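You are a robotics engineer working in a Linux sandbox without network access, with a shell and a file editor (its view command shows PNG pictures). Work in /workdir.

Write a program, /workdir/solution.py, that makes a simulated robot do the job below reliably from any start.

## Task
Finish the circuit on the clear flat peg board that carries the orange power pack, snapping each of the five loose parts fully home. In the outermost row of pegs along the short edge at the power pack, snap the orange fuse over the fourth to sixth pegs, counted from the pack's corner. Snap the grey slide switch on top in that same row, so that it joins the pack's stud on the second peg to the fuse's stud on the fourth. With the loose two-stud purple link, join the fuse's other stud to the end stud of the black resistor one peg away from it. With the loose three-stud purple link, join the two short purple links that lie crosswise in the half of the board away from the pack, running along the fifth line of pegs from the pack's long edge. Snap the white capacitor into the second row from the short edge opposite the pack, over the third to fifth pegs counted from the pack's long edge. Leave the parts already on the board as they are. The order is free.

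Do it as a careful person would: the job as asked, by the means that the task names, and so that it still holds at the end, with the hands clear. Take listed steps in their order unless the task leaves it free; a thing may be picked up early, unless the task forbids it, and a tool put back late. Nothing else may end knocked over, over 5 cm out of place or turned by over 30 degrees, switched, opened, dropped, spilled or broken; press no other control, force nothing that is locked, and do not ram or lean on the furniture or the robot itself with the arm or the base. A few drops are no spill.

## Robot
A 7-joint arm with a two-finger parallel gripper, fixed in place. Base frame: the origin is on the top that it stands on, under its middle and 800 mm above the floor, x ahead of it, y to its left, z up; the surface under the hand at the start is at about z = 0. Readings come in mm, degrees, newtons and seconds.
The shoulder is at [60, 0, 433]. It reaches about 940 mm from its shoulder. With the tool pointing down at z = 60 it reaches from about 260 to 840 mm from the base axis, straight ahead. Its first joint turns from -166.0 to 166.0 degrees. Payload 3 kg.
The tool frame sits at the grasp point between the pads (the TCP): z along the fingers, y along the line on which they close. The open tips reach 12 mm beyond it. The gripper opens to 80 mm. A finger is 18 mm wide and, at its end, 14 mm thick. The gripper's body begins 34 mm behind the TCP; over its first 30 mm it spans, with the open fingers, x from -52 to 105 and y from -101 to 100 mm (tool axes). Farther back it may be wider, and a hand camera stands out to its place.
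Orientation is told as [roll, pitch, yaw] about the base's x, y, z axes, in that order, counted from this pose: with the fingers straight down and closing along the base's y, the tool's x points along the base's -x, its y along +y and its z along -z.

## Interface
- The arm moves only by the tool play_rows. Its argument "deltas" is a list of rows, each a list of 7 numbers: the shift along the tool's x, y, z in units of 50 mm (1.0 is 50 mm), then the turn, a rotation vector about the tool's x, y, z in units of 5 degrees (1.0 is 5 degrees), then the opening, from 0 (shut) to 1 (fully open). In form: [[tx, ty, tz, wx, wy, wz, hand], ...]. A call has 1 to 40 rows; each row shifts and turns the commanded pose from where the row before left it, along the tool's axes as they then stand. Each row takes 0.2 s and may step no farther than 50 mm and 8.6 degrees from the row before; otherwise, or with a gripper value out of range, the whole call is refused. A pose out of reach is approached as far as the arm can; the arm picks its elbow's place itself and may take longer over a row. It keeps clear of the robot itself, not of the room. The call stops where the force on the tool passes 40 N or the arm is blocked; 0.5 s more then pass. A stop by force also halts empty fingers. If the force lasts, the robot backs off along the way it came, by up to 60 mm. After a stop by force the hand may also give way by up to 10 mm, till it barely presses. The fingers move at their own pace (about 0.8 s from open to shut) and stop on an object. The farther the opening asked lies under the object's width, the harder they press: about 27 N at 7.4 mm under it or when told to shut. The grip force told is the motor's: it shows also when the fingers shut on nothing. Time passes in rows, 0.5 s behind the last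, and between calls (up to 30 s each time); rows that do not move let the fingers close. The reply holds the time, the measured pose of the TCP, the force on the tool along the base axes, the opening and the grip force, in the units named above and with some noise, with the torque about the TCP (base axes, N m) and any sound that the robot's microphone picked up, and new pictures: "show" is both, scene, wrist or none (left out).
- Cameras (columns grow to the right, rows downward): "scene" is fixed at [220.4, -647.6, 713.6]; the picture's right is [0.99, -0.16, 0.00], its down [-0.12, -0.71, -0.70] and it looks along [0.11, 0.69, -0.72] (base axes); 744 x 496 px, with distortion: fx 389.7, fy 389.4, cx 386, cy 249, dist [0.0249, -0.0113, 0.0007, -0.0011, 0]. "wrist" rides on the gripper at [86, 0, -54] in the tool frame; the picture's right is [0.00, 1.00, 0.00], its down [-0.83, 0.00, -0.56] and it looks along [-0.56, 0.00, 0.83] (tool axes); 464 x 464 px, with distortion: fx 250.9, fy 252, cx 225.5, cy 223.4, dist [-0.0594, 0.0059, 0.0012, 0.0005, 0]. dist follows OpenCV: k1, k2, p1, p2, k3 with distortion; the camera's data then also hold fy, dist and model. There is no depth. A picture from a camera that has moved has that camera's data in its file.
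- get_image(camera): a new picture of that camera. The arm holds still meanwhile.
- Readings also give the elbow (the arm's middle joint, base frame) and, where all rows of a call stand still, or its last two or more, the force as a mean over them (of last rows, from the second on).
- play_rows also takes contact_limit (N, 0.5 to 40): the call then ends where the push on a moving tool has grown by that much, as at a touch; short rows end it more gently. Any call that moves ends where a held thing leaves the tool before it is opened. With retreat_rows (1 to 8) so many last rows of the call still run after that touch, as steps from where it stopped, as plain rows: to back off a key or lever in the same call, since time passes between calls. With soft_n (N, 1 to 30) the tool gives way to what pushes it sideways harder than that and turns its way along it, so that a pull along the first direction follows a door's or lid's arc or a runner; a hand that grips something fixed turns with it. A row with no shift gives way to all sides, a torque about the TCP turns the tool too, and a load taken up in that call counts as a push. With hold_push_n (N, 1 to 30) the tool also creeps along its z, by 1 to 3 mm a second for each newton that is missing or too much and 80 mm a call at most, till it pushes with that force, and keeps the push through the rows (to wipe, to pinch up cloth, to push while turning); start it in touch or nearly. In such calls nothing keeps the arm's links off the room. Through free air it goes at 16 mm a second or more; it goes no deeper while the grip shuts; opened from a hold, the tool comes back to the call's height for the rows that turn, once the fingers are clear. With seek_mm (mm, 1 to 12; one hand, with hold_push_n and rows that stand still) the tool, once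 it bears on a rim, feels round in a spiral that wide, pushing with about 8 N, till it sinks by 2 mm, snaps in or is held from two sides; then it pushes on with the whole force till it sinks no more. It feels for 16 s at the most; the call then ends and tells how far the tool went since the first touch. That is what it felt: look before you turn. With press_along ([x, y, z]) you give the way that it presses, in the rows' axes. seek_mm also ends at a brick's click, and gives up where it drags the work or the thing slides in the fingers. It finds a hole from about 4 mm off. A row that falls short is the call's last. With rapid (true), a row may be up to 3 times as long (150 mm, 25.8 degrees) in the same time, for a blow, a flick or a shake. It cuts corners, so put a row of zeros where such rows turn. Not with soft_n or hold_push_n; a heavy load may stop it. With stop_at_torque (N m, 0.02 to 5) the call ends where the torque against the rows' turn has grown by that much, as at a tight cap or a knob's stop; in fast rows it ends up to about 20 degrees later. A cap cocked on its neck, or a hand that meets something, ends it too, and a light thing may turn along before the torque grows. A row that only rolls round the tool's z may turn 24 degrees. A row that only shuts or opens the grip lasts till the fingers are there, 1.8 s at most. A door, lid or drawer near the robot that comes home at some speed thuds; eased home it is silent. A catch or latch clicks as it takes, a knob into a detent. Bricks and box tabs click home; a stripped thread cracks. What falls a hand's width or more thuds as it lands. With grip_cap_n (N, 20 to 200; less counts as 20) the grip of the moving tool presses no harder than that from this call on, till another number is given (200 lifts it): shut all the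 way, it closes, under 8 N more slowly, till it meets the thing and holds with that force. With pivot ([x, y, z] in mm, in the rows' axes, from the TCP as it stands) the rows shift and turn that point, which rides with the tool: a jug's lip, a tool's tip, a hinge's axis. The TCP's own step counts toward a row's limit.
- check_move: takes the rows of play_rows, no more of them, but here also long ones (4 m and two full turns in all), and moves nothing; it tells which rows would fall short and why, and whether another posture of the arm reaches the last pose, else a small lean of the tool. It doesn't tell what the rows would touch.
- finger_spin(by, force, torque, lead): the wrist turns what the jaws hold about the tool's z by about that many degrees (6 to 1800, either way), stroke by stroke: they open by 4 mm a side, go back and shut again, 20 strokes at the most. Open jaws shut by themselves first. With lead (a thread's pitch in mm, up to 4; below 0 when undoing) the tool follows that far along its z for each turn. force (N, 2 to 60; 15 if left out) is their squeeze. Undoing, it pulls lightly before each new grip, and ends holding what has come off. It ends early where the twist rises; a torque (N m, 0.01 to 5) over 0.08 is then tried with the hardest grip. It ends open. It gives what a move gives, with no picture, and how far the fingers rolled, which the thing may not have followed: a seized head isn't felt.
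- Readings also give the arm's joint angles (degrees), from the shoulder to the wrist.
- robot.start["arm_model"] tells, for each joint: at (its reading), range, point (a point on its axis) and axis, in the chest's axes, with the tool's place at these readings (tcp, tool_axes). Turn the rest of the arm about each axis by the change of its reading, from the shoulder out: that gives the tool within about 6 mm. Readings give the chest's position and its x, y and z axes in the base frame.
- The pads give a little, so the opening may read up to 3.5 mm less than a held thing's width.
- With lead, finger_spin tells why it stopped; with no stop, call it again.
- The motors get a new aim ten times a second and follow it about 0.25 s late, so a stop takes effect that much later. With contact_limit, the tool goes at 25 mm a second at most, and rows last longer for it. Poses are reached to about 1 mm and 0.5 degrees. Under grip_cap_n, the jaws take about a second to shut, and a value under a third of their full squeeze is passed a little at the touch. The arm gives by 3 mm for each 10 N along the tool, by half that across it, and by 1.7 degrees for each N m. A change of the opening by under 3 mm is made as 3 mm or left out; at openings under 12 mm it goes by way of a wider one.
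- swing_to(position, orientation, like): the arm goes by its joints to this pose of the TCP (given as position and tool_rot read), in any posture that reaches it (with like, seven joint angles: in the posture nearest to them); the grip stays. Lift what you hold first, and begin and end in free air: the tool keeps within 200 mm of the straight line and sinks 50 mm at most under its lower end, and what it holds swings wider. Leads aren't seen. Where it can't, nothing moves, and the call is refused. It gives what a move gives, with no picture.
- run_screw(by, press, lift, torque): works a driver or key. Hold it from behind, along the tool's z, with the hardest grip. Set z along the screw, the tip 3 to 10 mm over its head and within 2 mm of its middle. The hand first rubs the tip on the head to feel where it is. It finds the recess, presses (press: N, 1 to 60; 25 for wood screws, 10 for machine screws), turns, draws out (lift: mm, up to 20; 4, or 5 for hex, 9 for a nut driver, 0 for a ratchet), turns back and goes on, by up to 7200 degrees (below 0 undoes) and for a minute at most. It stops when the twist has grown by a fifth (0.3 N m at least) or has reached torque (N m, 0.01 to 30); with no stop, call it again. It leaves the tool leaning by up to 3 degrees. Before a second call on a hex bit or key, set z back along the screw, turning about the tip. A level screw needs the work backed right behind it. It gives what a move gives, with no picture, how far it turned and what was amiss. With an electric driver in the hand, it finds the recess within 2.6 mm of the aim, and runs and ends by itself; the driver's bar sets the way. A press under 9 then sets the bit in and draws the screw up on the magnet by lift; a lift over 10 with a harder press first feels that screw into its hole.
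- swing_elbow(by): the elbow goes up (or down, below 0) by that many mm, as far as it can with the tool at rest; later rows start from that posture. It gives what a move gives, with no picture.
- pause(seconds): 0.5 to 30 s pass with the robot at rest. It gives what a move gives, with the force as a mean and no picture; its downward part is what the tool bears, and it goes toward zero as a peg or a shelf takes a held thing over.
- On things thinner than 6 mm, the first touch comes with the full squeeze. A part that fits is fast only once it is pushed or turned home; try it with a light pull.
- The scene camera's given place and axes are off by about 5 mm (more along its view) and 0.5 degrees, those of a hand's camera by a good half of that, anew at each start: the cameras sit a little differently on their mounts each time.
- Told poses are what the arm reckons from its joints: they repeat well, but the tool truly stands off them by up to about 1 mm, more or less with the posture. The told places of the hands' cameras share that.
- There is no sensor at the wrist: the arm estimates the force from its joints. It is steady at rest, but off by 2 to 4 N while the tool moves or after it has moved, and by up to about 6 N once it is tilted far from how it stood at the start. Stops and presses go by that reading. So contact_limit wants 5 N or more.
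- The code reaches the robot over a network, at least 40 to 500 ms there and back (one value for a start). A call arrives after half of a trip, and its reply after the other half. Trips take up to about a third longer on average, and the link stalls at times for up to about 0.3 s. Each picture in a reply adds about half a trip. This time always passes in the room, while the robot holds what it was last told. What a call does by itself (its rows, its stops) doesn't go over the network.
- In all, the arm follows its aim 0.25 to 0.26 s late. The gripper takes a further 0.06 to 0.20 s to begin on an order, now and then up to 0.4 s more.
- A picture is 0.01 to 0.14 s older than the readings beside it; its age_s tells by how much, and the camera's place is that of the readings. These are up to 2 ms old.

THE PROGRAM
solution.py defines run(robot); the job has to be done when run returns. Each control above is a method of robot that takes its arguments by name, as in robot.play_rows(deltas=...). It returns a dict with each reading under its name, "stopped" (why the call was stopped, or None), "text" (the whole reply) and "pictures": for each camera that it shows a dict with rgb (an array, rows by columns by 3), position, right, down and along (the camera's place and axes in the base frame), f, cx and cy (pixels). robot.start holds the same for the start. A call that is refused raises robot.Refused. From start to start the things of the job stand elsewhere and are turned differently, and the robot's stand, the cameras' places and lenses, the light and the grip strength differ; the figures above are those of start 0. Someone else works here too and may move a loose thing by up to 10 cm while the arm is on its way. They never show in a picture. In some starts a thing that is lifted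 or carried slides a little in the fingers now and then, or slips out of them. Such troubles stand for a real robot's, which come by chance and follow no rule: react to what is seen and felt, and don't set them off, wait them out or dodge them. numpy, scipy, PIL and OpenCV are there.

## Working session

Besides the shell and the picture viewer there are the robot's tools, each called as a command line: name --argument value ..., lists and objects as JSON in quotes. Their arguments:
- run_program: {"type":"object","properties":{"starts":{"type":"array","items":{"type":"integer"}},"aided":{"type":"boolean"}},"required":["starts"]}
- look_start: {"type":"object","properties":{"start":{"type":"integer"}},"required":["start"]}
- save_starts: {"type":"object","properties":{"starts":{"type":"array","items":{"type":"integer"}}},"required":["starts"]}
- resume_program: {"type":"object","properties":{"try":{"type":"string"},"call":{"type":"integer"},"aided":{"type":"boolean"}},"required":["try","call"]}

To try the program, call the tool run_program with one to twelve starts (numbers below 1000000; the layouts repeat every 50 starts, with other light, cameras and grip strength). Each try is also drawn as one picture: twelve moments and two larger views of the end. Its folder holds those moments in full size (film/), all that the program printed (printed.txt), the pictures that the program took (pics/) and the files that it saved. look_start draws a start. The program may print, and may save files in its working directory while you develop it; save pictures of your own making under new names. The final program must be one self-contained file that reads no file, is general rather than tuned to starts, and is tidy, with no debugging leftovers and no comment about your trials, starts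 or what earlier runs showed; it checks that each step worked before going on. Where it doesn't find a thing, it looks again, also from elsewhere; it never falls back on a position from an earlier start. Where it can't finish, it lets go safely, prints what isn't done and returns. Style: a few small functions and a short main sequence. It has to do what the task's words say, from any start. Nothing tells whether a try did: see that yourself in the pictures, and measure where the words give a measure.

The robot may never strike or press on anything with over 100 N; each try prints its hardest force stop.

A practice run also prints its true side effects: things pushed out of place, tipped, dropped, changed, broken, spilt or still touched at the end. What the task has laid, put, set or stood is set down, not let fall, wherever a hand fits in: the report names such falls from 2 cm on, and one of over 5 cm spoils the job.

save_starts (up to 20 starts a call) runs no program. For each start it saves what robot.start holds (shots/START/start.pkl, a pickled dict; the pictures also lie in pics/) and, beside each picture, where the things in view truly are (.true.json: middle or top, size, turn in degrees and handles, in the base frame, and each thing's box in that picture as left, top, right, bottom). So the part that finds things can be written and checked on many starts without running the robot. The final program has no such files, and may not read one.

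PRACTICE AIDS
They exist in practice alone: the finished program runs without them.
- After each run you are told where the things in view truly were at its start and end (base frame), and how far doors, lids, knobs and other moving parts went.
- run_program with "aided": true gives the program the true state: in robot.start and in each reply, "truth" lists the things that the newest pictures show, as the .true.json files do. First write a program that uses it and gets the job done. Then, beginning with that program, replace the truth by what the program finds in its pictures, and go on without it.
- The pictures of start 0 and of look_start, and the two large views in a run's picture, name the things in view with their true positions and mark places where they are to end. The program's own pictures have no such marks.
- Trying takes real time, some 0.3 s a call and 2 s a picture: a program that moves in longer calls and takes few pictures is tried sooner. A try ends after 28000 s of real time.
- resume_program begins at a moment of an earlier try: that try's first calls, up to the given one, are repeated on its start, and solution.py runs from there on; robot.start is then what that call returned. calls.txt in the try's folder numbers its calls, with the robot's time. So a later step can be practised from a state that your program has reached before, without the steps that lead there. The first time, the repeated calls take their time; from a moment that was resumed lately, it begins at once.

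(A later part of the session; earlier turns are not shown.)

```bash
cd /workdir; sed -n '/^#24 /,/^#35 /p' runs/012_start0/log.txt | cut -c1-330; echo; sed -n '/^#34 /,/^#51 /p' runs/012_start7/log.txt | cut -c1-330; echo; grep -n -B8 -A3 "40 N" runs/012_start4/log.txt | cut -c1-250
```

```text
#24 search/look_from/look PIC wrist
   seen capacitor [(1.6, [589.0, 134.0, 0.0, 80.0])]
   seen fuse [(1.58, [510.0, 147.0, 0.0, 80.0])]
#25 locate/look_from/travel/move t80.9 [358.1, -28.5, 151.4] [0.2, -0.1, 174.6] F [-1.6, -1.5, 0.4] w 79.9 0.0 
#26 fit/locate/look_from/look PIC wrist
   seen three-stud link [(1.58, [267.0, -36.0, 0.0, 170.0])]
   seen two-stud link [(1.47, [253.0, -33.0, 0.0, 170.0]), (1.42, [281.0, -38.0, 0.0, 170.0]), (1.41, [287.0, 82.0, 0.0, 170.0])]
#27 fit/facing/reaches check_move every row is in reach
#28 fit/pick/travel/move t83.9 [267.7, -35.4, 110.2] [-0.2, 0.2, 170.0] F [1.2, -0.6, -0.2] w 27.4 0.1 
#29 fit/pick/travel/move t85.3 [266.4, -36.0, 59.7] [0.3, -0.4, 170.1] F [0.5, -1.3, 0.9] w 27.4 0.0 
#30 fit/pick/look PIC wrist
   refine three-stud link [266.95 -35.49  -0.    -9.83   0.     0.  ] d [ 0.07  0.06 -0.    0.17  0.    0.  ] ['0/5'] 
!! SETBACK the three-stud link isn't where it was expected
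#31 recover/rise/move t87.1 [266.6, -35.6, 109.5] [0.3, -0.4, 170.0] F [0.1, -0.5, -0.2] w 27.4 0.1 
#32 look_from/travel/rise/move t88.9 [266.2, -35.4, 140.1] [0.3, -0.4, 170.0] F [-0.1, -1.4, 0.4] w 27.4 0.0  out of reach, approached as far as the arm can: row 2 (row 2: joint 3, 4 at its end (1 is at the shoulder); short by 10.0 mm and 0.0 degrees)
#33 look_from/travel/rise/move t89.8 [266.3, -35.5, 140.1] [0.3, -0.4, 170.0] F [-0.4, -1.2, 0.3] w 27.4 0.1  out of reach, approached as far as the arm can: row 1 (row 1: joint 3, 4 at its end (1 is at the shoulder); short by 10.0 mm and 0.0 degrees)
#34 look_from/travel/rise/move t90.8 [266.2, -35.5, 140.0] [0.3, -0.4, 170.0] F [-0.5, -1.5, 0.2] w 27.4 0.2  out of reach, approached as far as the arm can: row 1 (row 1: joint 3, 4 at its end (1 is at the shoulder); short by 10.0 mm and 0.0 degrees)
#35 look_from/travel/rise/move t91.8 [266.2, -35.5, 140.0] [0.3, -0.4, 170.0] F [-0.4, -1.5, 0.3] w 27.4 0.0  out of reach, approached as far as the arm can: row 1 (row 1: joint 3, 4 at its end (1 is at the shoulder); short by 10.0 mm and 0.0 degrees)

#34 fit/pick/look PIC wrist
   refine three-stud link [270.04  99.97   0.37   0.61   0.     0.  ] d [ 0.1  -0.54  0.28  0.06  0.    0.  ] ['5/5'] 
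#35 fit/pick/move t85.0 [270.5, 100.7, 17.7] [0.1, 0.0, -179.6] F [-1.3, -0.3, 0.6] w 27.5 0.1 
#36 fit/pick/move t86.2 [269.8, 99.4, 17.6] [0.1, 0.0, -179.1] F [-1.1, 0.3, 0.6] w 27.5 0.1 
#37 fit/pick/move t87.3 [270.7, 100.5, 16.7] [0.2, -0.3, -179.4] F [-1.5, 0.5, 0.5] w 27.5 0.0 
#38 fit/pick/move t88.3 [270.6, 100.4, 16.7] [0.2, -0.3, -179.4] F [-1.6, 0.5, 0.4] w 27.5 0.1 
#39 fit/pick/touch t90.1 [269.6, 100.2, 14.5] [0.2, -0.3, -179.4] F [-1.6, 0.1, 0.6] w 27.5 0.1  out of reach, approached as far as the arm can: row 6 (row 6: joint 6 at its end (1 is at the shoulder); short by 3.0 mm and 0.0 degrees)
#40 fit/pick/move t91.1 [269.4, 100.5, 16.4] [0.2, -0.3, -179.4] F [-1.7, 0.5, 0.1] w 27.5 0.1 
#41 fit/pick/move t92.2 [270.7, 99.4, 18.8] [0.2, -0.3, -179.4] F [-2.9, 0.3, -0.7] w 27.5 0.0 
#42 fit/pick/move t93.0 [270.7, 99.4, 18.8] [0.2, -0.3, -179.4] F [-2.9, 0.4, -0.8] w 27.5 0.1  out of reach, approached as far as the arm can: row 1 (row 1: joint 6 at its end (1 is at the shoulder); short by 3.0 mm and 1.0 degrees)
#43 fit/pick/move t94.2 [269.4, 100.2, 18.8] [-0.3, -0.4, -179.4] F [-2.0, 0.0, -1.0] w 27.5 0.1 
#44 fit/pick/open t96.3 [269.5, 100.2, 18.8] [-0.3, -0.4, -179.4] F [-2.0, -0.2, -1.1] w 12.1 36.0  mean force: [-1.93, -0.04, -1.0]
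#45 carry/travel/rise/move t97.2 [269.3, 100.1, 20.1] [-0.4, -0.3, -179.4] F [-1.8, -0.2, -0.1] w 1.7 36.0 stopped in row 2: the force on the tool passed its limit at 40 N (the readings are from after the st stops so far: 1, the hardest at 40 N
!! SETBACK stopped in row 2: the force on the tool passed its limit at 40 N (the readings are from after the stop); the commanded pose is now the measured one
#46 recover/rise/move t99.3 [269.4, 100.0, 109.5] [-0.4, -0.3, -179.4] F [-1.6, -0.9, 1.2] w 1.5 35.6  stops so far: 1, the hardest at 40 N
#47 look_from/travel/rise/move t100.3 [270.4, 101.0, 137.3] [-0.1, -0.5, -179.4] F [-0.8, -1.6, 0.1] w 1.5 35.6  out of reach, approached as far as the arm can: row 2 (row 2: joint 4, 7 at its end (1 is at the shoulder); short by 13.0 mm and 0.0 degrees) stops so far: 1, the hardest at 40 N
#48 look_from/travel/rise/move t101.1 [271.2, 101.3, 139.8] [-0.1, -0.6, -179.3] F [-0.9, -0.5, -0.5] w 1.5 35.5  out of reach, approached as far as the arm can: row 1 (row 1: joint 4, 7 at its end (1 is at the shoulder); short by 10.0 mm and 0.0 degrees) stops so far: 1, the hardest at 40 N
#49 look_from/travel/rise/move t101.9 [270.7, 102.0, 142.0] [-0.1, -0.6, -179.4] F [-0.4, -0.7, -0.1] w 1.5 36.5  out of reach, approached as far as the arm can: row 1 (row 1: joint 4, 7 at its end (1 is at the shoulder); short by 9.0 mm and 0.0 degrees) stops so far: 1, the hardest at 40 N
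#50 look_from/travel/rise/move t102.7 [271.6, 102.6, 143.1] [-0.1, -0.6, -179.3] F [-1.2, 0.5, 0.8] w 1.5 35.9  out of reach, approached as far as the arm can: row 1 (row 1: joint 4, 7 at its end (1 is at the shoulder); short by 8.0 mm and 0.0 degrees) stops so far: 1, the hardest at 40 N
!! SETBACK a pose is out of reach
#51 look_from/travel/rise/move t103.5 [272.3, 103.1, 145.2] [-0.2, -0.1, -180.0] F [-0.4, -0.4, 1.3] w 1.5 36.1  out of reach, approached as far as the arm can: row 1 (row 1: joint 4, 7 at its end (1 is at the shoulder); short by 5.0 mm and 0.0 degrees) stops so far: 1, the hardest at 40 N

103-#81 fit/pick/travel/move t179.7 [300.1, 482.2, 110.1] [0.1, 0.2, 49.8] F [-0.4, -0.6, -1.4] w 26.8 0.0 
104-#82 fit/pick/travel/move t180.9 [300.7, 481.7, 59.5] [0.0, -0.1, 49.9] F [-1.7, 0.1, -1.7] w 26.8 0.0 
105-#83 fit/pick/look PIC wrist
106-   refine three-stud link [ 300.46  482.76   -0.09 -130.55    0.      0.  ] d [-0.46 -0.08 -0.09 -0.55  0.    0.  ] ['5/5'] 
107-#84 fit/pick/travel/move t182.0 [299.9, 483.4, 26.7] [0.0, 0.0, 49.5] F [0.1, -0.7, -1.3] w 26.8 0.1 
108-#85 fit/pick/look PIC wrist
109-   refine three-stud link [ 300.21  482.92   -0.09 -130.47    0.      0.  ] d [ 0.04 -0.3  -0.    0.08  0.    0.  ] ['5/5'] 
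110-#86 fit/pick/move t183.1 [300.5, 483.1, 16.6] [0.0, 0.0, 49.4] F [1.2, 0.3, -1.9] w 26.8 0.1 
111:#87 fit/pick/touch t185.1 [301.0, 483.2, 12.2] [0.0, 0.0, 49.4] F [-0.3, 0.1, -2.2] w 26.8 0.0 stopped in row 8: the force on the tool passed its limit at 40 N (the readings are from after the st stops so far: 1, the hardest at 40 N
112:#88 fit/pick/move t186.0 [299.8, 482.9, 14.4] [0.0, 0.0, 49.4] F [0.2, 0.8, -3.0] w 26.8 0.1  stops so far: 1, the hardest at 40 N
113:#89 fit/pick/open t187.8 [299.8, 482.9, 14.4] [0.0, 0.0, 49.4] F [0.1, 0.8, -2.9] w 11.9 43.4  mean force: [0.12, 0.8, -2.93] stops so far: 1, the hardest at 40 N
114:#90 carry/travel/rise/move t188.9 [300.6, 482.7, 51.1] [0.0, 0.0, 49.4] F [-0.4, -0.7, -1.0] w 11.9 42.4  stops so far: 1, the hardest at 40 N
115:#91 place/carry/travel/move t191.1 [447.4, 438.8, 49.6] [0.0, -0.2, 97.3] F [-0.3, 1.6, -0.9] w 11.9 43.3  stops so far: 1, the hardest at 40 N
116-#92 fit/place/look PIC wrist
117-   refine board [ 470.27  483.58    0.   -172.84    0.      0.  ] d [-0.16  0.11  0.   -0.11  0.    0.  ] ['7/7'] 
118-   refine three-stud link [447.32 438.72  35.18 -82.77  -0.05  -0.  ] d [ 0.12 -0.09 -0.12 -0.07 -0.25  0.  ] ['5/5'] 
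119:#93 fit/place/move t192.3 [447.7, 438.1, 34.2] [0.0, -0.2, 97.2] F [0.7, 1.5, -1.8] w 11.9 42.6  stops so far: 1, the hardest at 40 N
120:#94 fit/place/move t193.3 [447.7, 439.2, 33.2] [0.0, -0.2, 97.2] F [0.7, 1.7, -0.8] w 11.9 42.9  stops so far: 1, the hardest at 40 N
121:#95 fit/place/move t194.2 [447.8, 438.2, 33.2] [0.0, -0.2, 97.2] F [0.5, 2.5, -0.8] w 11.9 43.6  stops so far: 1, the hardest at 40 N
122-#96 fit/place/look PIC wrist
123-   refine board [ 470.18  483.5     0.   -172.85    0.      0.  ] d [ 0.11  0.07  0.   -0.01  0.    0.  ] ['1/1'] 
124:#97 look_from/travel/rise/move t196.6 [448.0, 438.5, 269.8] [0.0, -0.2, 97.2] F [-1.9, -0.5, -0.8] w 11.9 42.9  stops so far: 1, the hardest at 40 N
125:#98 find_board/look_from/travel/move t201.4 [470.5, 483.8, 270.2] [0.1, 0.1, -130.0] F [0.2, 1.2, -2.5] w 11.9 42.9  stops so far: 1, the hardest at 40 N
126-#99 place/find_board/look_from/look PIC wrist
127-   refine board [ 470.03  483.75    0.   -172.73    0.      0.  ] d [ 0.66  0.92  0.   -2.73  0.    0.  ] ['32/32'] 
128-!! SETBACK the board has moved
129:#100 lay_aside/carry/travel/move t204.8 [299.3, 473.8, 50.2] [-0.2, -0.3, -130.1] F [-0.3, 1.2, -0.5] w 11.9 42.5  stops so far: 1, the hardest at 40 N
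130:#101 recover/lay_aside/move t205.8 [300.4, 474.2, 28.0] [0.2, 0.1, -130.2] F [1.9, 0.3, -0.7] w 11.9 42.8  stops so far: 1, the hardest at 40 N
131:#102 recover/lay_aside/touch t209.7 [301.1, 474.7, 14.4] [0.2, 0.0, -130.2] F [0.9, 0.4, 0.7] w 11.9 43.6 stopped in row 17: the force on the tool changed by as much as was asked; the commanded pose now lie stops so far: 1, the hardest at 40 N
132:#103 recover/lay_aside/open t211.4 [301.1, 474.7, 14.4] [0.2, 0.0, -130.1] F [1.1, 0.7, -0.1] w 22.9 0.1  mean force: [1.0, 0.61, -0.01] stops so far: 1, the hardest at 40 N
133:#104 recover/rise/move t212.8 [300.7, 474.0, 110.1] [0.2, 0.0, -130.1] F [-1.4, 0.7, -2.5] w 22.9 0.0  stops so far: 1, the hardest at 40 N
134:#105 look_from/travel/rise/move t213.9 [301.0, 474.0, 150.1] [0.2, 0.1, -130.1] F [-0.9, 0.1, -1.8] w 22.9 0.1  stops so far: 1, the hardest at 40 N
135:#106 locate/look_from/travel/move t219.5 [300.8, 473.1, 150.2] [0.1, 0.0, 63.2] F [0.1, -0.7, -1.0] w 22.9 0.1  stops so far: 1, the hardest at 40 N
136:#107 locate/look_from/travel/move t220.4 [300.9, 474.2, 150.0] [0.1, 0.1, 63.3] F [-0.4, -0.8, -1.4] w 22.9 0.1  stops so far: 1, the hardest at 40 N
137-#108 fit/locate/look_from/look PIC wrist
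138-   seen two-stud link [(1.58, [310.0, 485.0, 0.0, 50.0]), (1.56, [292.0, 463.0, 0.0, 50.0])]
139-   seen three-stud link [(1.71, [301.0, 474.0, 0.0, 50.0])]
140-#109 fit/facing/reaches check_move every row is in reach
141:#110 fit/pick/travel/move t222.4 [301.0, 473.7, 110.1] [-0.2, -0.2, 50.0] F [-2.4, 1.3, -1.8] w 26.8 0.0  stops so far: 1, the hardest at 40 N
142:#111 fit/pick/travel/move t223.6 [300.7, 474.4, 59.3] [0.2, 0.1, 49.8] F [0.9, 0.7, -0.7] w 26.8 0.0  stops so far: 1, the hardest at 40 N
143-#112 fit/pick/look PIC wrist
144-   refine three-stud link [ 301.23  474.31   -0.06 -130.27    0.      0.  ] d [-0.4  -0.23 -0.06 -0.27  0.    0.  ] ['5/5'] 
145:#113 fit/pick/travel/move t224.7 [301.7, 474.4, 26.6] [0.2, 0.1, 49.8] F [0.0, 0.9, 0.3] w 26.8 0.1  stops so far: 1, the hardest at 40 N
146-#114 fit/pick/look PIC wrist
147-   refine three-stud link [ 300.95  474.28   -0.15 -130.18    0.      0.  ] d [ 0.2  -0.19 -0.09  0.09  0.    0.  ] ['5/5'] 
148:#115 fit/pick/move t225.7 [300.8, 474.3, 16.8] [-0.2, -0.3, 49.8] F [-0.1, 0.9, -1.1] w 26.8 0.1  stops so far: 1, the hardest at 40 N
149:#116 fit/pick/touch t227.9 [300.7, 473.8, 12.3] [-0.1, -0.2, 49.8] F [-1.0, 2.4, -0.8] w 26.8 0.0 stopped in row 8: the force on the tool changed by as much as was asked; the commanded pose now lies stops so far: 1, the hardest at 40 N
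150:#117 fit/pick/move t228.9 [301.3, 474.4, 14.8] [0.2, 0.1, 49.8] F [-1.5, 2.6, -0.9] w 26.8 0.0  stops so far: 1, the hardest at 40 N
151:#118 fit/pick/open t230.8 [301.3, 474.4, 14.7] [0.2, 0.1, 49.8] F [-1.6, 2.6, -0.7] w 11.9 42.7  mean force: [-1.59, 2.56, -0.78] stops so far: 1, the hardest at 40 N
152:#119 carry/travel/rise/move t232.0 [301.4, 474.4, 50.6] [0.2, 0.1, 49.8] F [0.0, 1.6, -0.1] w 11.9 42.3  stops so far: 1, the hardest at 40 N
153:#120 place/carry/travel/move t234.1 [447.4, 438.3, 50.9] [0.1, 0.1, 97.0] F [-1.4, 1.1, -1.2] w 11.9 42.9  stops so far: 1, the hardest at 40 N
154-#121 fit/place/look PIC wrist
155-   refine board [ 470.46  484.04    0.   -172.84    0.      0.  ] d [-0.47 -0.23  0.   -0.11  0.    0.  ] ['7/7'] 
156-   refine three-stud link [447.38 437.94  36.25 -83.02  -0.34  -0.1 ] d [ 0.33 -0.03 -0.15 -0.02 -0.24  0.  ] ['5/5'] 
157:#122 fit/place/move t235.3 [448.1, 439.4, 33.1] [0.1, -0.4, 97.4] F [-1.6, -0.2, -0.8] w 11.9 43.2  stops so far: 1, the hardest at 40 N
158:#123 fit/place/move t236.3 [448.1, 439.3, 34.4] [0.1, -0.4, 97.4] F [-1.8, -0.4, -1.3] w 11.9 43.0  stops so far: 1, the hardest at 40 N
159:#124 fit/place/move t237.3 [447.0, 439.5, 33.3] [-0.4, 0.2, 96.9] F [-1.7, 0.2, -0.3] w 11.9 42.8  stops so far: 1, the hardest at 40 N
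160:#125 fit/place/move t238.2 [448.6, 439.0, 34.0] [0.1, -0.4, 97.4] F [-1.7, -1.1, -0.4] w 11.9 42.8  stops so far: 1, the hardest at 40 N
161-#126 fit/place/look PIC wrist
162-   refine board [ 470.5   483.37    0.   -172.97    0.      0.  ] d [ 0.05  0.67  0.   -0.14  0.    0.  ] ['3/3'] 
163-   refine three-stud link [448.47 438.34  19.25 -82.58   0.12  -0.1 ] d [ 0.41 -0.15 -0.1   0.04 -0.03 -0.  ] ['5/5'] 
164:#127 fit/place/move t239.4 [447.5, 438.8, 30.3] [0.1, -0.3, 96.9] F [-0.4, -0.3, -0.1] w 11.9 42.7  stops so far: 1, the hardest at 40 N
165:#128 fit/place/touch t241.3 [448.1, 438.9, 28.1] [0.1, -0.3, 96.9] F [-0.9, -0.5, 0.5] w 11.9 43.4 stopped in row 6: the force on the tool changed by as much as was asked; the commanded pose now lies stops so far: 1, the hardest at 40 N
166:#129 fit/place/open t243.1 [448.1, 438.9, 28.0] [0.1, -0.3, 96.9] F [-0.6, -0.4, -0.4] w 16.9 0.1  mean force: [-0.68, -0.35, -0.29] stops so far: 1, the hardest at 40 N
167:#130 fit/place/move t244.0 [448.3, 439.0, 52.4] [0.1, -0.3, 96.9] F [-0.8, 0.0, -1.7] w 16.9 0.1  stops so far: 1, the hardest at 40 N
168-#131 fit/snap/miss/look PIC wrist
169-   refine board [ 470.1   483.65    0.   -172.78    0.      0.  ] d [ 0.36 -0.32  0.    0.2   0.    0.  ] ['6/7'] 
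170-   refine three-stud link [447.99 438.6   13.28 -83.11  -0.15   0.  ] d [-0.09  0.4  -0.02 -0.33 -0.15 -0.  ] ['5/5'] 
171:#132 fit/snap/open t246.2 [448.3, 439.1, 52.3] [0.1, -0.3, 96.9] F [-0.8, 0.0, -1.8] w 0.0 33.3  mean force: [-0.85, 0.01, -1.73] stops so far: 1, the hardest at 40 N
172:#133 fit/snap/move t247.2 [447.2, 438.2, 52.5] [-0.4, 0.2, 97.4] F [-1.3, -0.4, -1.3] w 0.0 33.0  stops so far: 1, the hardest at 40 N
173:#134 fit/snap/move t248.2 [447.8, 438.9, 38.8] [0.2, -0.3, 97.4] F [1.5, 0.1, -1.1] w 0.0 33.3  stops so far: 1, the hardest at 40 N
174:#135 fit/snap/press/touch t250.0 [447.9, 439.0, 35.6] [0.2, -0.2, 97.4] F [-0.2, -0.4, 0.9] w 0.0 32.8 stopped in row 6: the force on the tool changed by as much as was asked; the commanded pose now lies stops so far: 1, the hardest at 40 N
175:#136 fit/snap/press t250.9 [447.5, 438.4, 35.2] [0.1, 0.1, 96.9] F [-0.3, 0.6, 3.2] w 0.0 32.9  stops so far: 1, the hardest at 40 N
176:#137 fit/snap/press t251.9 [447.5, 438.8, 35.0] [0.0, -0.1, 97.0] F [0.2, -0.8, 6.1] w 0.0 32.8  stops so far: 1, the hardest at 40 N
177:#138 fit/snap/press t252.8 [447.7, 439.0, 34.9] [-0.1, -0.1, 97.0] F [0.0, 0.1, 8.5] w 0.0 33.0  stops so far: 1, the hardest at 40 N
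178:#139 fit/snap/press t253.8 [447.8, 439.1, 34.8] [-0.1, -0.1, 97.0] F [-0.3, 0.3, 10.6] w 0.0 33.2  stops so far: 1, the hardest at 40 N
< truncated lines 118-216 >
..., -0.8] w 0.0 32.9  stops so far: 1, the hardest at 40 N
278:#220 look_from/travel/rise/move t351.8 [402.7, 588.7, 150.9] [0.0, -0.2, 96.6] F [-0.8, 0.2, -0.8] w 0.0 33.0  stops so far: 1, the hardest at 40 N
279:#221 locate/look_from/travel/move t354.6 [129.8, 449.0, 150.1] [-0.1, -0.1, 81.8] F [0.4, 2.3, -1.6] w 0.0 33.5  stops so far: 1, the hardest at 40 N
280-#222 fit/locate/look_from/look PIC wrist
281-   seen switch [(1.44, [130.0, 449.0, 0.0, 0.0])]
282-#223 fit/facing/reaches check_move every row is in reach
283:#224 fit/pick/travel/move t358.8 [129.4, 449.6, 109.1] [0.4, 0.0, 180.0] F [-0.1, -0.7, -1.8] w 36.1 0.0  stops so far: 1, the hardest at 40 N
284:#225 fit/pick/travel/move t359.9 [129.5, 449.2, 60.5] [-0.1, -0.1, 179.9] F [-0.2, 0.5, -1.8] w 36.1 0.1  stops so far: 1, the hardest at 40 N
285-#226 fit/pick/look PIC wrist
286-   refine switch [129.83 449.41   0.06  -0.27   0.     0.  ] d [-0.05 -0.05  0.06 -0.27  0.    0.  ] ['4/4'] 
287:#227 fit/pick/travel/move t361.1 [130.0, 448.7, 26.0] [-0.1, -0.1, 179.8] F [-0.1, 1.4, -0.7] w 36.1 0.2  stops so far: 1, the hardest at 40 N
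288-#228 fit/pick/look PIC wrist
289-   refine switch [130.14 449.78   0.24  -0.15   0.     0.  ] d [0.31 0.37 0.17 0.11 0.   0.  ] ['4/4'] 
290:#229 fit/pick/move t362.1 [130.3, 450.7, 16.9] [-0.1, -0.1, 179.9] F [-0.6, 1.6, -2.8] w 36.1 0.0  stops so far: 1, the hardest at 40 N
291:#230 fit/pick/move t363.1 [130.3, 449.7, 17.1] [-0.1, -0.1, 179.9] F [-0.1, 1.6, -3.1] w 36.1 0.1  stops so far: 1, the hardest at 40 N
292:#231 fit/pick/touch t365.4 [130.4, 449.6, 12.1] [0.0, -0.1, 179.8] F [0.1, 0.5, -2.4] w 36.1 0.5 stopped in row 9: the force on the tool changed by as much as was asked; the commanded pose now lies stops so far: 1, the hardest at 40 N
293:#232 fit/pick/move t366.4 [129.9, 449.7, 14.9] [0.3, 0.3, 179.8] F [0.2, 1.1, -2.2] w 36.1 0.0  stops so far: 1, the hardest at 40 N
294:#233 fit/pick/open t368.4 [129.9, 449.7, 14.8] [0.3, 0.3, 179.8] F [0.2, 1.2, -2.2] w 21.1 42.6  mean force: [0.24, 1.2, -2.18] stops so far: 1, the hardest at 40 N
295:#234 carry/travel/rise/move t369.7 [129.8, 449.4, 90.1] [0.3, 0.3, 179.8] F [0.1, 0.2, -2.1] w 21.1 42.6  stops so far: 1, the hardest at 40 N
296:#235 place/carry/travel/move t375.5 [482.7, 612.3, 92.0] [0.3, -0.1, 7.0] F [-0.3, 2.5, -1.9] w 21.1 43.1  stops so far: 1, the hardest at 40 N
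297:#236 place/carry/travel/move t376.6 [484.4, 612.5, 50.9] [-0.2, -0.1, 6.6] F [-0.2, 0.7, -2.3] w 21.1 43.0  stops so far: 1, the hardest at 40 N
298-#237 fit/place/look PIC wrist
299-   refine board [ 470.68  484.15    0.   -173.22    0.      0.  ] d [ 0.01 -0.18  0.    0.    0.    0.  ] ['14/14'] 
300-   refine switch [ 484.67  612.23   36.18 -173.01    0.94    0.2 ] d [-0.21  0.25  0.08  0.39  0.84 -0.  ] ['4/4'] 
301:#238 fit/place/move t377.9 [483.1, 612.5, 33.5] [-0.1, 0.9, 6.1] F [-0.2, -0.3, -2.7] w 21.1 43.3  stops so far: 1, the hardest at 40 N
302-#239 fit/place/look PIC wrist
303-   refine board [ 470.63  484.28    0.   -173.16    0.      0.  ] d [ 0.04 -0.13  0.    0.06  0.    0.  ] ['8/8'] 
304-   refine switch [ 483.33  612.54   18.79 -173.97    0.07    0.09] d [-0.26 -0.3   0.01 -0.46  0.13  0.  ] ['4/4'] 
305:#240 fit/place/move t379.2 [483.3, 612.6, 31.2] [-0.1, 0.9, 7.1] F [-1.1, 0.3, -2.8] w 21.1 43.1  stops so far: 1, the hardest at 40 N
306:#241 fit/place/touch t381.4 [483.7, 613.2, 28.1] [-0.1, 1.0, 7.0] F [-1.4, 0.8, -1.4] w 21.1 43.0 stopped in row 7: the force on the tool changed by as much as was asked; the commanded pose now lies stops so far: 1, the hardest at 40 N
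307:#242 fit/place/open t383.1 [483.4, 612.4, 28.1] [-0.1, 1.0, 7.0] F [-0.8, 1.3, -3.1] w 26.2 0.0  mean force: [-0.92, 1.16, -2.86] stops so far: 1, the hardest at 40 N
308:#243 fit/place/move t384.1 [483.7, 612.1, 53.5] [-0.1, 1.0, 7.0] F [-1.1, -0.1, -1.9] w 26.2 0.0  stops so far: 1, the hardest at 40 N
309-#244 fit/snap/miss/look PIC wrist
310-   refine board [ 470.64  484.17    0.   -173.19    0.      0.  ] d [ 0.    0.11  0.   -0.03  0.    0.  ] ['14/16'] 
311-   refine switch [ 483.22  612.41   13.33 -172.96    0.37    0.  ] d [ 0.3   0.15  0.03  0.23  0.37 -0.  ] ['4/4'] 
312:#245 fit/snap/open t386.2 [483.5, 612.0, 53.0] [-0.1, 1.0, 7.0] F [-1.1, 0.0, -2.0] w 13.2 0.0  mean force: [-1.11, -0.01, -1.95] stops so far: 1, the hardest at 40 N
313:#246 fit/snap/move t387.2 [483.8, 612.7, 51.3] [0.2, 0.1, 6.5] F [-1.1, -0.8, -1.0] w 13.2 0.1  stops so far: 1, the hardest at 40 N
314:#247 fit/snap/move t388.1 [482.8, 613.0, 39.5] [0.2, 0.1, 7.0] F [-0.2, -0.1, -1.0] w 13.2 0.0  stops so far: 1, the hardest at 40 N
315:#248 fit/snap/move t389.1 [483.9, 612.9, 39.2] [-0.3, 0.2, 7.0] F [-0.5, 0.2, -1.3] w 13.2 0.1  stops so far: 1, the hardest at 40 N
316:#249 fit/snap/press/touch t391.8 [484.2, 612.9, 32.8] [0.0, -0.1, 6.6] F [-0.8, 0.7, -0.4] w 13.2 0.1 stopped in row 11: the force on the tool changed by as much as was asked; the commanded pose now lie stops so far: 1, the hardest at 40 N
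317:#250 fit/snap/press t392.7 [484.4, 613.2, 32.8] [0.0, -0.1, 6.6] F [-1.5, -0.5, 2.3] w 13.2 0.1  stops so far: 1, the hardest at 40 N
318:#251 fit/snap/press t393.7 [484.3, 613.1, 32.7] [0.1, -0.2, 6.6] F [-0.5, 1.1, 3.4] w 13.2 0.0  stops so far: 1, the hardest at 40 N
319:#252 fit/snap/press t394.6 [484.4, 613.4, 32.6] [0.1, -0.2, 6.6] F [-1.5, -1.1, 6.7] w 13.2 0.0  stops so far: 1, the hardest at 40 N
320:#253 fit/snap/press t395.6 [484.5, 613.4, 32.6] [0.1, -0.2, 6.6] F [-2.0, -1.9, 8.8] w 13.2 0.1  stops so far: 1, the hardest at 40 N
321:#254 fit/snap/press t396.6 [484.8, 613.6, 32.4] [0.1, -0.2, 6.6] F [-2.8, -2.9, 10.5] w 13.2 0.0  stops so far: 1, the hardest at 40 N
322:#255 fit/snap/press t397.5 [484.7, 613.5, 32.2] [0.3, -0.3, 6.6] F [-2.1, -2.0, 13.2] w 13.2 0.1  stops so far: 1, the hardest at 40 N
323:#256 fit/snap/press t398.5 [484.5, 613.2, 31.5] [0.2, -0.2, 6.6] F [-2.9, -3.2, 14.9] w 13.2 0.1  heard: snap stops so far: 1, the hardest at 40 N
324:#257 fit/snap/press t400.0 [484.2, 612.9, 47.4] [0.0, -0.1, 6.6] F [-1.0, 0.1, -2.8] w 13.2 0.1  stops so far: 1, the hardest at 40 N
325:#258 look_from/travel/rise/move t401.3 [483.9, 612.4, 150.2] [0.0, -0.2, 6.6] F [-1.2, -1.8, -1.1] w 13.2 0.1  stops so far: 1, the hardest at 40 N
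326:#259 locate/look_from/travel/move t404.5 [129.7, 610.1, 149.4] [0.0, -0.2, 83.5] F [0.6, -0.8, -2.5] w 13.2 0.1  stops so far: 1, the hardest at 40 N
327-#260 fit/locate/look_from/look PIC wrist
328-   seen capacitor [(1.6, [130.0, 609.0, 0.0, 0.0])]
329-#261 fit/facing/reaches check_move every row is in reach
330:#262 fit/pick/travel/move t408.6 [129.9, 609.4, 110.1] [0.2, 0.0, -179.9] F [0.4, 0.9, -1.7] w 36.1 0.2  stops so far: 1, the hardest at 40 N
331:#263 fit/pick/travel/move t409.8 [129.4, 608.9, 60.0] [-0.1, -0.2, 180.0] F [1.1, -0.2, -0.3] w 36.1 0.1  stops so far: 1, the hardest at 40 N
332-#264 fit/pick/look PIC wrist
333-   refine capacitor [130.07 609.52   0.33  -0.25   0.     0.  ] d [ 0.29  0.47  0.33 -0.25  0.    0.  ] ['4/4'] 
334:#265 fit/pick/travel/move t410.9 [130.4, 608.9, 26.2] [0.0, 0.2, 179.4] F [-0.3, 0.5, -1.9] w 36.1 0.1  stops so far: 1, the hardest at 40 N
335-#266 fit/pick/look PIC wrist
336-   refine capacitor [130.28 609.87  -0.11  -0.     0.     0.  ] d [ 0.21  0.35 -0.44  0.25  0.    0.  ] ['3/4'] 
337:#267 fit/pick/move t412.0 [131.0, 610.4, 16.8] [0.0, 0.2, 179.9] F [-0.8, 1.0, -0.6] w 36.1 0.1  stops so far: 1, the hardest at 40 N
338:#268 fit/pick/move t413.0 [130.0, 610.6, 16.9] [0.0, -0.3, -179.5] F [-0.5, 0.7, -0.4] w 36.1 0.1  stops so far: 1, the hardest at 40 N
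339:#269 fit/pick/move t413.9 [130.4, 609.2, 17.6] [0.0, 0.1, 179.8] F [-1.3, 1.3, -0.5] w 36.1 0.1  stops so far: 1, the hardest at 40 N
340:#270 fit/pick/move t414.9 [130.3, 610.2, 16.6] [0.0, 0.1, 179.8] F [-1.5, 0.4, 0.4] w 36.1 0.0  stops so far: 1, the hardest at 40 N
341:#271 fit/pick/touch t417.2 [130.6, 610.4, 12.3] [0.0, 0.1, 179.8] F [-1.5, 1.3, 0.2] w 36.1 0.1 stopped in row 9: the force on the tool changed by as much as was asked; the commanded pose now lies stops so far: 1, the hardest at 40 N
342:#272 fit/pick/move t418.2 [129.9, 609.3, 14.2] [0.0, 0.1, -179.7] F [-0.8, 1.7, -1.7] w 36.1 0.0  stops so far: 1, the hardest at 40 N
343:#273 fit/pick/move t419.1 [130.7, 610.5, 15.2] [0.0, -0.2, -180.0] F [-0.1, 1.1, -0.5] w 36.1 0.2  stops so far: 1, the hardest at 40 N
344:#274 fit/pick/move t420.1 [130.1, 609.6, 15.1] [0.0, -0.2, -180.0] F [1.0, 1.5, 0.0] w 36.1 0.1  stops so far: 1, the hardest at 40 N
345:#275 fit/pick/open t422.1 [130.1, 609.6, 15.0] [0.0, -0.2, -180.0] F [1.0, 1.5, 0.1] w 21.1 42.9  mean force: [0.92, 1.5, 0.01] stops so far: 1, the hardest at 40 N
346:#276 carry/travel/rise/move t423.2 [129.7, 609.3, 50.4] [0.0, -0.2, -180.0] F [1.1, -0.2, -2.2] w 21.1 42.7  stops so far: 1, the hardest at 40 N
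347:#277 place/carry/travel/move t429.0 [482.0, 387.2, 51.7] [-0.1, -0.1, 7.0] F [-0.3, 1.5, -0.4] w 21.1 43.0  stops so far: 1, the hardest at 40 N
348-#278 fit/place/look PIC wrist
349-   refine board [ 471.43  485.03    0.   -173.2     0.      0.  ] d [-0.89 -0.76  0.   -0.01  0.    0.  ] ['12/12'] 
350-   refine capacitor [ 482.54  387.45   36.98 -172.19    0.47    0.1 ] d [-0.54 -0.2   0.07  0.81  0.37  0.  ] ['3/4'] 
351:#279 fit/place/move t430.3 [482.7, 387.4, 26.0] [-0.1, 0.3, 5.7] F [0.8, -0.8, -0.7] w 21.1 42.3  stops so far: 1, the hardest at 40 N
352-#280 fit/place/look PIC wrist
353-   refine board [ 471.31  485.19    0.   -173.13    0.      0.  ] d [ 0.1  -0.17  0.    0.07  0.    0.  ] ['9/9'] 
354-   refine capacitor [ 482.76  387.83   11.2  -173.49    0.02    0.1 ] d [ 0.37 -0.25 -0.07 -0.   -0.05  0.  ] ['3/4'] 
355:#281 fit/place/move t431.6 [483.6, 387.5, 23.5] [-0.1, 0.3, 6.2] F [0.7, -0.9, -1.0] w 21.1 43.0  stops so far: 1, the hardest at 40 N
356:#282 fit/place/move t432.6 [482.6, 387.2, 23.1] [0.4, 0.3, 6.2] F [0.6, -0.6, -0.5] w 21.1 43.1  stops so far: 1, the hardest at 40 N
357:#283 fit/place/touch t434.6 [483.3, 387.6, 21.1] [-0.2, 0.4, 5.7] F [1.1, -0.1, 0.4] w 21.1 42.8 stopped in row 6: the force on the tool changed by as much as was asked; the commanded pose now lies stops so far: 1, the hardest at 40 N
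358:#284 fit/place/open t436.4 [483.4, 387.6, 20.1] [-0.2, 0.4, 5.7] F [1.2, 0.4, -1.5] w 26.2 0.0  mean force: [1.32, 0.32, -1.18] stops so far: 1, the hardest at 40 N
359:#285 fit/place/move t437.3 [483.1, 387.2, 45.8] [-0.2, 0.3, 5.7] F [-0.8, -0.5, -2.4] w 26.2 0.1  stops so far: 1, the hardest at 40 N
360-#286 fit/snap/miss/look PIC wrist
361-   refine board [ 471.57  484.65    0.   -173.21    0.      0.  ] d [-0.19  0.57  0.   -0.07  0.    0.  ] ['12/12'] 
362-   refine capacitor [ 483.38  387.29    5.82 -174.45    0.19    0.  ] d [-0.21  0.08  0.02 -1.24  0.19  0.  ] ['4/4'] 
363:#287 fit/snap/open t439.4 [483.1, 387.2, 45.7] [-0.2, 0.4, 5.7] F [-0.8, -0.4, -2.6] w 0.0 31.9  mean force: [-0.81, -0.4, -2.49] stops so far: 1, the hardest at 40 N
364:#288 fit/snap/move t440.4 [482.9, 387.2, 43.8] [0.1, 0.0, 7.1] F [-2.3, -0.6, -2.6] w 0.0 32.0  stops so far: 1, the hardest at 40 N
365:#289 fit/snap/move t441.4 [483.3, 387.5, 31.3] [0.1, 0.0, 6.5] F [-1.0, -1.9, -1.8] w 0.0 32.5  stops so far: 1, the hardest at 40 N
366:#290 fit/snap/press/touch t443.2 [483.8, 387.8, 29.2] [0.1, 0.0, 6.5] F [-1.6, -1.2, -0.7] w 0.0 32.7 stopped in row 5: the force on the tool changed by as much as was asked; the commanded pose now lies stops so far: 1, the hardest at 40 N
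367:#291 fit/snap/press t444.1 [483.8, 387.8, 29.2] [0.1, 0.0, 6.5] F [-2.1, -1.8, 1.2] w 0.0 32.4  stops so far: 1, the hardest at 40 N
368:#292 fit/snap/press t445.1 [483.8, 387.9, 29.0] [0.2, -0.1, 6.5] F [-1.5, -2.4, 5.1] w 0.0 32.2  stops so far: 1, the hardest at 40 N
369:#293 fit/snap/press t446.1 [483.8, 388.0, 28.9] [0.2, -0.1, 6.5] F [-2.3, -3.2, 7.5] w 0.0 32.1  stops so far: 1, the hardest at 40 N
370:#294 fit/snap/press t447.0 [483.8, 388.0, 28.8] [0.2, -0.2, 6.5] F [-3.6, -2.9, 11.8] w 0.0 32.1  stops so far: 1, the hardest at 40 N
371:#295 fit/snap/press t448.0 [483.8, 388.0, 28.7] [0.3, -0.3, 6.5] F [-2.4, -3.1, 13.4] w 0.0 32.2  stops so far: 1, the hardest at 40 N
372:#296 fit/snap/press t448.9 [483.5, 387.6, 27.7] [0.2, -0.2, 6.5] F [-2.8, -4.1, 14.4] w 0.0 32.2  heard: snap stops so far: 1, the hardest at 40 N
373:#297 fit/snap/press t450.3 [483.4, 387.9, 43.7] [0.1, 0.0, 6.5] F [-1.2, 0.0, -2.0] w 0.0 32.6  stops so far: 1, the hardest at 40 N
374:#298 slide_board/drag/rise/move t451.5 [482.8, 388.4, 110.2] [0.1, 0.0, 6.5] F [0.0, 0.2, -1.6] w 0.0 32.0  stops so far: 1, the hardest at 40 N
375:#299 slide_board/drag/open t453.0 [482.7, 388.3, 109.9] [0.1, 0.0, 6.5] F [-0.1, 0.2, -1.5] w 0.0 32.3  mean force: [-0.07, 0.16, -1.54] stops so far: 1, the hardest at 40 N
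376:#300 slide_board/drag/travel/move t460.4 [552.7, 379.8, 110.6] [0.2, 14.0, -143.3] F [-0.8, -1.1, -1.9] w 0.0 32.6  stops so far: 1, the hardest at 40 N
377:#301 slide_board/drag/travel/move t461.7 [551.6, 379.9, 28.3] [0.0, 14.5, -143.5] F [-0.8, 0.8, -1.1] w 0.0 32.2  stops so far: 1, the hardest at 40 N
378:#302 slide_board/drag/touch t465.1 [552.2, 381.0, 18.4] [0.0, 14.5, -143.9] F [-1.2, -0.3, 1.1] w 0.0 32.6 stopped in row 14: the force on the tool changed by as much as was asked; the commanded pose now lie stops so far: 1, the hardest at 40 N
379:#303 slide_board/drag t466.6 [553.6, 381.7, 17.7] [0.0, 14.5, -143.9] F [-4.7, -4.0, 13.3] w 0.0 32.2  mean force: [-4.14, -3.24, 11.4] stops so far: 1, the hardest at 40 N
380:#304 slide_board/drag t475.0 [630.5, 553.2, 17.5] [-0.1, 14.3, -143.7] F [-3.0, -3.1, 13.1] w 0.0 32.3  stops so far: 1, the hardest at 40 N
381:#305 slide_board/drag/rise/move t476.3 [627.4, 553.6, 101.7] [-0.2, 14.1, -143.8] F [-0.8, -0.7, -2.5] w 0.0 32.2  stops so far: 1, the hardest at 40 N
382:#306 slide_board/drag/rise/move t477.3 [631.1, 553.5, 109.9] [0.1, 14.6, -143.7] F [0.1, 0.8, -2.1] w 0.0 32.0  stops so far: 1, the hardest at 40 N
383:#307 look_from/travel/rise/move t479.0 [631.4, 552.9, 270.5] [0.1, 14.5, -143.7] F [-1.8, -0.7, -1.5] w 0.0 32.1  stops so far: 1, the hardest at 40 N
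384:#308 find_board/look_from/travel/move t480.8 [493.5, 587.1, 270.4] [-0.2, 0.1, -126.5] F [-0.2, 1.3, -0.5] w 0.0 32.3  stops so far: 1, the hardest at 40 N
385-#309 slide_board/find_board/look_from/look PIC wrist
386:#310 find_board/look_from/travel/move t484.7 [494.4, 587.3, 270.6] [0.0, 0.0, 143.7] F [-1.1, 0.2, -1.3] w 0.0 32.2  stops so far: 1, the hardest at 40 N
387-#311 slide_board/find_board/look_from/look PIC wrist
388-   refine board [ 546.89  654.88    0.   -171.99    0.      0.  ] d [-0.09  0.36  0.   -1.99  0.    0.  ] ['44/44'] 
389:#312 look_from/travel/move t489.1 [495.1, 585.5, 200.5] [0.0, 0.1, 52.9] F [-0.6, 0.1, -0.5] w 0.0 31.7  stops so far: 1, the hardest at 40 N
390-#313 look_from/look PIC wrist
```

```bash
cd /workdir; grep -B4 "SETBACK the board has" runs/012_start2/log.txt runs/012_start4/log.txt -h | cut -c1-200;  grep -A1 "place/look" runs/012_start{2,4,14}/log.txt -h | grep -v '^--' | cut -c1-150 | paste - - | sed 's/  */ /g'; sed -n '/^#205 /,/^#221 /p' runs/012_start2/log.txt | cut -c1-200
```

```text
#41 look_from/travel/rise/move t105.7 [637.2, -55.6, 270.3] [-0.3, -0.4, 160.1] F [0.3, -0.2, 0.1] w 11.9 43.2 
#42 find_board/look_from/travel/move t107.4 [608.6, -16.9, 269.3] [0.0, 0.0, 178.2] F [1.6, 0.5, 0.3] w 11.9 43.0 
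#43 place/find_board/look_from/look PIC wrist
   refine board [ 607.77  -16.63    0.   -109.47    0.      0.  ] d [-0.09  1.12  0.    0.53  0.    0.  ] ['32/32'] 
!! SETBACK the board has moved
--
#69 look_from/travel/rise/move t154.9 [448.2, 438.1, 269.9] [0.0, -0.4, 97.5] F [0.9, 0.2, -1.2] w 11.9 43.1 
#70 find_board/look_from/travel/move t159.5 [469.7, 482.7, 270.0] [0.0, 0.2, -130.3] F [-0.4, 0.5, -1.6] w 11.9 42.7 
#71 place/find_board/look_from/look PIC wrist
   refine board [ 470.1   483.67    0.   -172.73    0.      0.  ] d [ 0.13 -0.44  0.   -2.73  0.    0.  ] ['32/32'] 
!! SETBACK the board has moved
--
#97 look_from/travel/rise/move t196.6 [448.0, 438.5, 269.8] [0.0, -0.2, 97.2] F [-1.9, -0.5, -0.8] w 11.9 42.9  stops so far: 1, the hardest at 40 N
#98 find_board/look_from/travel/move t201.4 [470.5, 483.8, 270.2] [0.1, 0.1, -130.0] F [0.2, 1.2, -2.5] w 11.9 42.9  stops so far: 1, the hardest at 40 N
#99 place/find_board/look_from/look PIC wrist
   refine board [ 470.03  483.75    0.   -172.73    0.      0.  ] d [ 0.66  0.92  0.   -2.73  0.    0.  ] ['32/32'] 
!! SETBACK the board has moved
#38 fit/place/look PIC wrist	 refine board [ 608.31 -16.21 0. -109.66 0. 0. ] d [-0.26 0.12 0. -0.13 0. 0. ] ['7/7'] 
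#40 fit/place/look PIC wrist	 refine board [ 608.23 -16.24 0. -109.68 0. 0. ] d [ 0.06 -0.06 0. -0.01 0. 0. ] ['1/1'] 
#66 fit/place/look PIC wrist	 refine board [ 608.16 -16.27 0. -109.68 0. 0. ] d [-0.46 0.25 0. -0.21 0. 0. ] ['7/7'] 
#70 fit/place/look PIC wrist	 refine board [ 608.48 -15.88 0. -109.88 0. 0. ] d [-0.48 0.17 0. -0.21 0. 0. ] ['3/3'] 
#108 fit/place/look PIC wrist	 refine board [ 606.74 -15.99 0. -109.76 0. 0. ] d [0.74 0.52 0. 0.01 0. 0. ] ['6/6'] 
#110 fit/place/look PIC wrist	 refine board [ 606.74 -16.04 0. -110. 0. 0. ] d [ 0.05 0.02 0. -0.24 0. 0. ] ['5/5'] 
#143 fit/place/look PIC wrist	 refine board [ 607.95 -14.64 0. -109.88 0. 0. ] d [-0.12 -0.19 0. 0. 0. 0. ] ['12/12'] 
#146 fit/place/look PIC wrist	 refine board [ 607.96 -14.61 0. -109.75 0. 0. ] d [-0.04 0.01 0. 0.13 0. 0. ] ['7/7'] 
#196 fit/place/look PIC wrist	 refine board [ 606.45 -14.88 0. -110.06 0. 0. ] d [-0.36 0.27 0. 0.06 0. 0. ] ['13/13'] 
#198 fit/place/look PIC wrist	 refine board [ 606.61 -14.67 0. -110.01 0. 0. ] d [-0.25 0.07 0. 0.05 0. 0. ] ['6/6'] 
#66 fit/place/look PIC wrist	 refine board [ 470.18 483.56 0. -172.78 0. 0. ] d [ 0.11 0.55 0. -0.03 0. 0. ] ['7/7'] 
#68 fit/place/look PIC wrist	 refine board [ 470.08 483.74 0. -172.81 0. 0. ] d [ 0.07 -0.19 0. -0.03 0. 0. ] ['1/1'] 
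#92 fit/place/look PIC wrist	 refine board [ 470.27 483.58 0. -172.84 0. 0. ] d [-0.16 0.11 0. -0.11 0. 0. ] ['7/7'] 
#96 fit/place/look PIC wrist	 refine board [ 470.18 483.5 0. -172.85 0. 0. ] d [ 0.11 0.07 0. -0.01 0. 0. ] ['1/1'] 
#121 fit/place/look PIC wrist	 refine board [ 470.46 484.04 0. -172.84 0. 0. ] d [-0.47 -0.23 0. -0.11 0. 0. ] ['7/7'] 
#126 fit/place/look PIC wrist	 refine board [ 470.5 483.37 0. -172.97 0. 0. ] d [ 0.05 0.67 0. -0.14 0. 0. ] ['3/3'] 
#158 fit/place/look PIC wrist	 refine board [ 469.29 483.48 0. -173.1 0. 0. ] d [ 0.82 0.07 0. -0.32 0. 0. ] ['6/6'] 
#163 fit/place/look PIC wrist	 refine board [ 469.07 483.42 0. -173.19 0. 0. ] d [ 0.23 0.03 0. -0.09 0. 0. ] ['6/6'] 
#198 fit/place/look PIC wrist	 refine board [ 470.71 484.63 0. -173.01 0. 0. ] d [-0.63 -0.92 0. 0.26 0. 0. ] ['14/14'] 
#200 fit/place/look PIC wrist	 refine board [ 470.4 484.18 0. -173.07 0. 0. ] d [ 0.37 0.41 0. -0.06 0. 0. ] ['9/9'] 
#237 fit/place/look PIC wrist	 refine board [ 470.68 484.15 0. -173.22 0. 0. ] d [ 0.01 -0.18 0. 0. 0. 0. ] ['14/14'] 
#239 fit/place/look PIC wrist	 refine board [ 470.63 484.28 0. -173.16 0. 0. ] d [ 0.04 -0.13 0. 0.06 0. 0. ] ['8/8'] 
#278 fit/place/look PIC wrist	 refine board [ 471.43 485.03 0. -173.2 0. 0. ] d [-0.89 -0.76 0. -0.01 0. 0. ] ['12/12'] 
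#280 fit/place/look PIC wrist	 refine board [ 471.31 485.19 0. -173.13 0. 0. ] d [ 0.1 -0.17 0. 0.07 0. 0. ] ['9/9'] 
#48 fit/place/look PIC wrist	 refine board [ 847. 83.65 0. -103.07 0. 0. ] d [ 0.31 -0.26 0. -0.03 0. 0. ] ['6/6'] 
#50 fit/place/look PIC wrist	 refine board [ 847.11 83.48 0. -103.3 0. 0. ] d [ 0.14 0.14 0. -0.23 0. 0. ] ['6/6'] 
#89 fit/place/look PIC wrist	 refine board [ 847.52 83.7 0. -103.07 0. 0. ] d [-0.42 0.52 0. 0.06 0. 0. ] ['14/14'] 
#92 fit/place/look PIC wrist	 refine board [ 847.43 83.85 0. -103.03 0. 0. ] d [-0.13 -0.12 0. 0.03 0. 0. ] ['9/9'] 
#130 fit/place/look PIC wrist	 refine board [ 845.59 83.83 0. -103.47 0. 0. ] d [-0.26 -0.43 0. -0.02 0. 0. ] ['17/17'] 
#132 fit/place/look PIC wrist	 refine board [ 845.76 83.98 0. -103.43 0. 0. ] d [-0.19 0.14 0. 0.05 0. 0. ] ['8/8'] 
#205 fit/snap/open t366.8 [497.8, 54.2, 53.3] [0.1, -0.2, 70.1] F [1.1, 0.7, -1.0] w 13.1 0.0  mean force: [1.14, 0.79, -0.91]
#206 fit/snap/move t368.1 [499.0, 56.4, 51.2] [0.1, -0.2, 69.6] F [0.0, 0.7, 0.8] w 13.1 0.0 
#207 fit/snap/move t369.4 [497.3, 55.8, 39.2] [-0.1, 0.3, 69.6] F [0.6, 0.2, -0.7] w 13.1 0.0 
#208 fit/snap/move t370.7 [498.3, 55.4, 39.5] [0.1, -0.2, 69.6] F [0.7, 0.5, 0.3] w 13.1 0.1 
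#209 fit/snap/press/touch t373.7 [498.8, 56.0, 33.6] [-0.1, 0.3, 69.6] F [0.1, 0.0, 0.9] w 13.1 0.0 stopped in row 10: the force on the tool changed by as much as was asked; the commanded pose now lie
#210 fit/snap/press t375.0 [498.8, 56.2, 33.5] [-0.1, 0.2, 69.7] F [-0.6, -0.1, 3.5] w 13.1 0.1 
#211 fit/snap/press t376.3 [498.8, 56.0, 33.4] [-0.2, 0.0, 69.7] F [-0.2, -0.5, 8.6] w 13.1 0.0 
#212 fit/snap/press t377.6 [498.8, 55.9, 33.3] [-0.2, 0.0, 69.8] F [-0.7, 1.0, 11.1] w 13.1 0.0 
#213 fit/snap/press t378.8 [498.9, 55.9, 33.2] [-0.2, 0.0, 69.7] F [-2.3, -0.8, 16.7] w 13.1 0.2 
#214 fit/snap/press t380.1 [498.2, 55.6, 31.8] [-0.2, 0.0, 69.8] F [-2.4, 0.0, 14.1] w 13.3 0.1 
#215 fit/snap/press t381.4 [498.2, 55.6, 31.8] [-0.3, -0.1, 69.8] F [-1.5, 0.3, 17.1] w 13.3 0.3 
#216 fit/snap/press t382.7 [498.2, 55.6, 31.8] [-0.3, -0.1, 69.8] F [-3.2, 0.1, 22.7] w 13.3 0.3 
#217 fit/snap/press t384.0 [498.2, 55.6, 31.8] [-0.5, -0.1, 69.8] F [-1.4, -0.3, 24.5] w 13.3 0.4 
#218 fit/snap/press t385.3 [498.2, 55.6, 31.8] [-0.6, -0.2, 69.8] F [-0.5, -0.8, 29.1] w 13.3 0.6 
#219 fit/snap/press t386.6 [498.2, 55.7, 31.7] [-0.6, -0.2, 69.8] F [-1.4, -0.9, 32.0] w 13.3 0.1 
#220 fit/snap/press t388.4 [498.6, 56.1, 48.1] [-0.1, 0.1, 69.7] F [0.9, 0.2, -1.0] w 13.1 0.1 
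!! SETBACK the switch didn't snap home
#221 recover/rise/move t390.0 [498.5, 55.5, 109.8] [-0.1, 0.2, 69.7] F [0.2, 1.1, -0.7] w 13.1 0.0 
```

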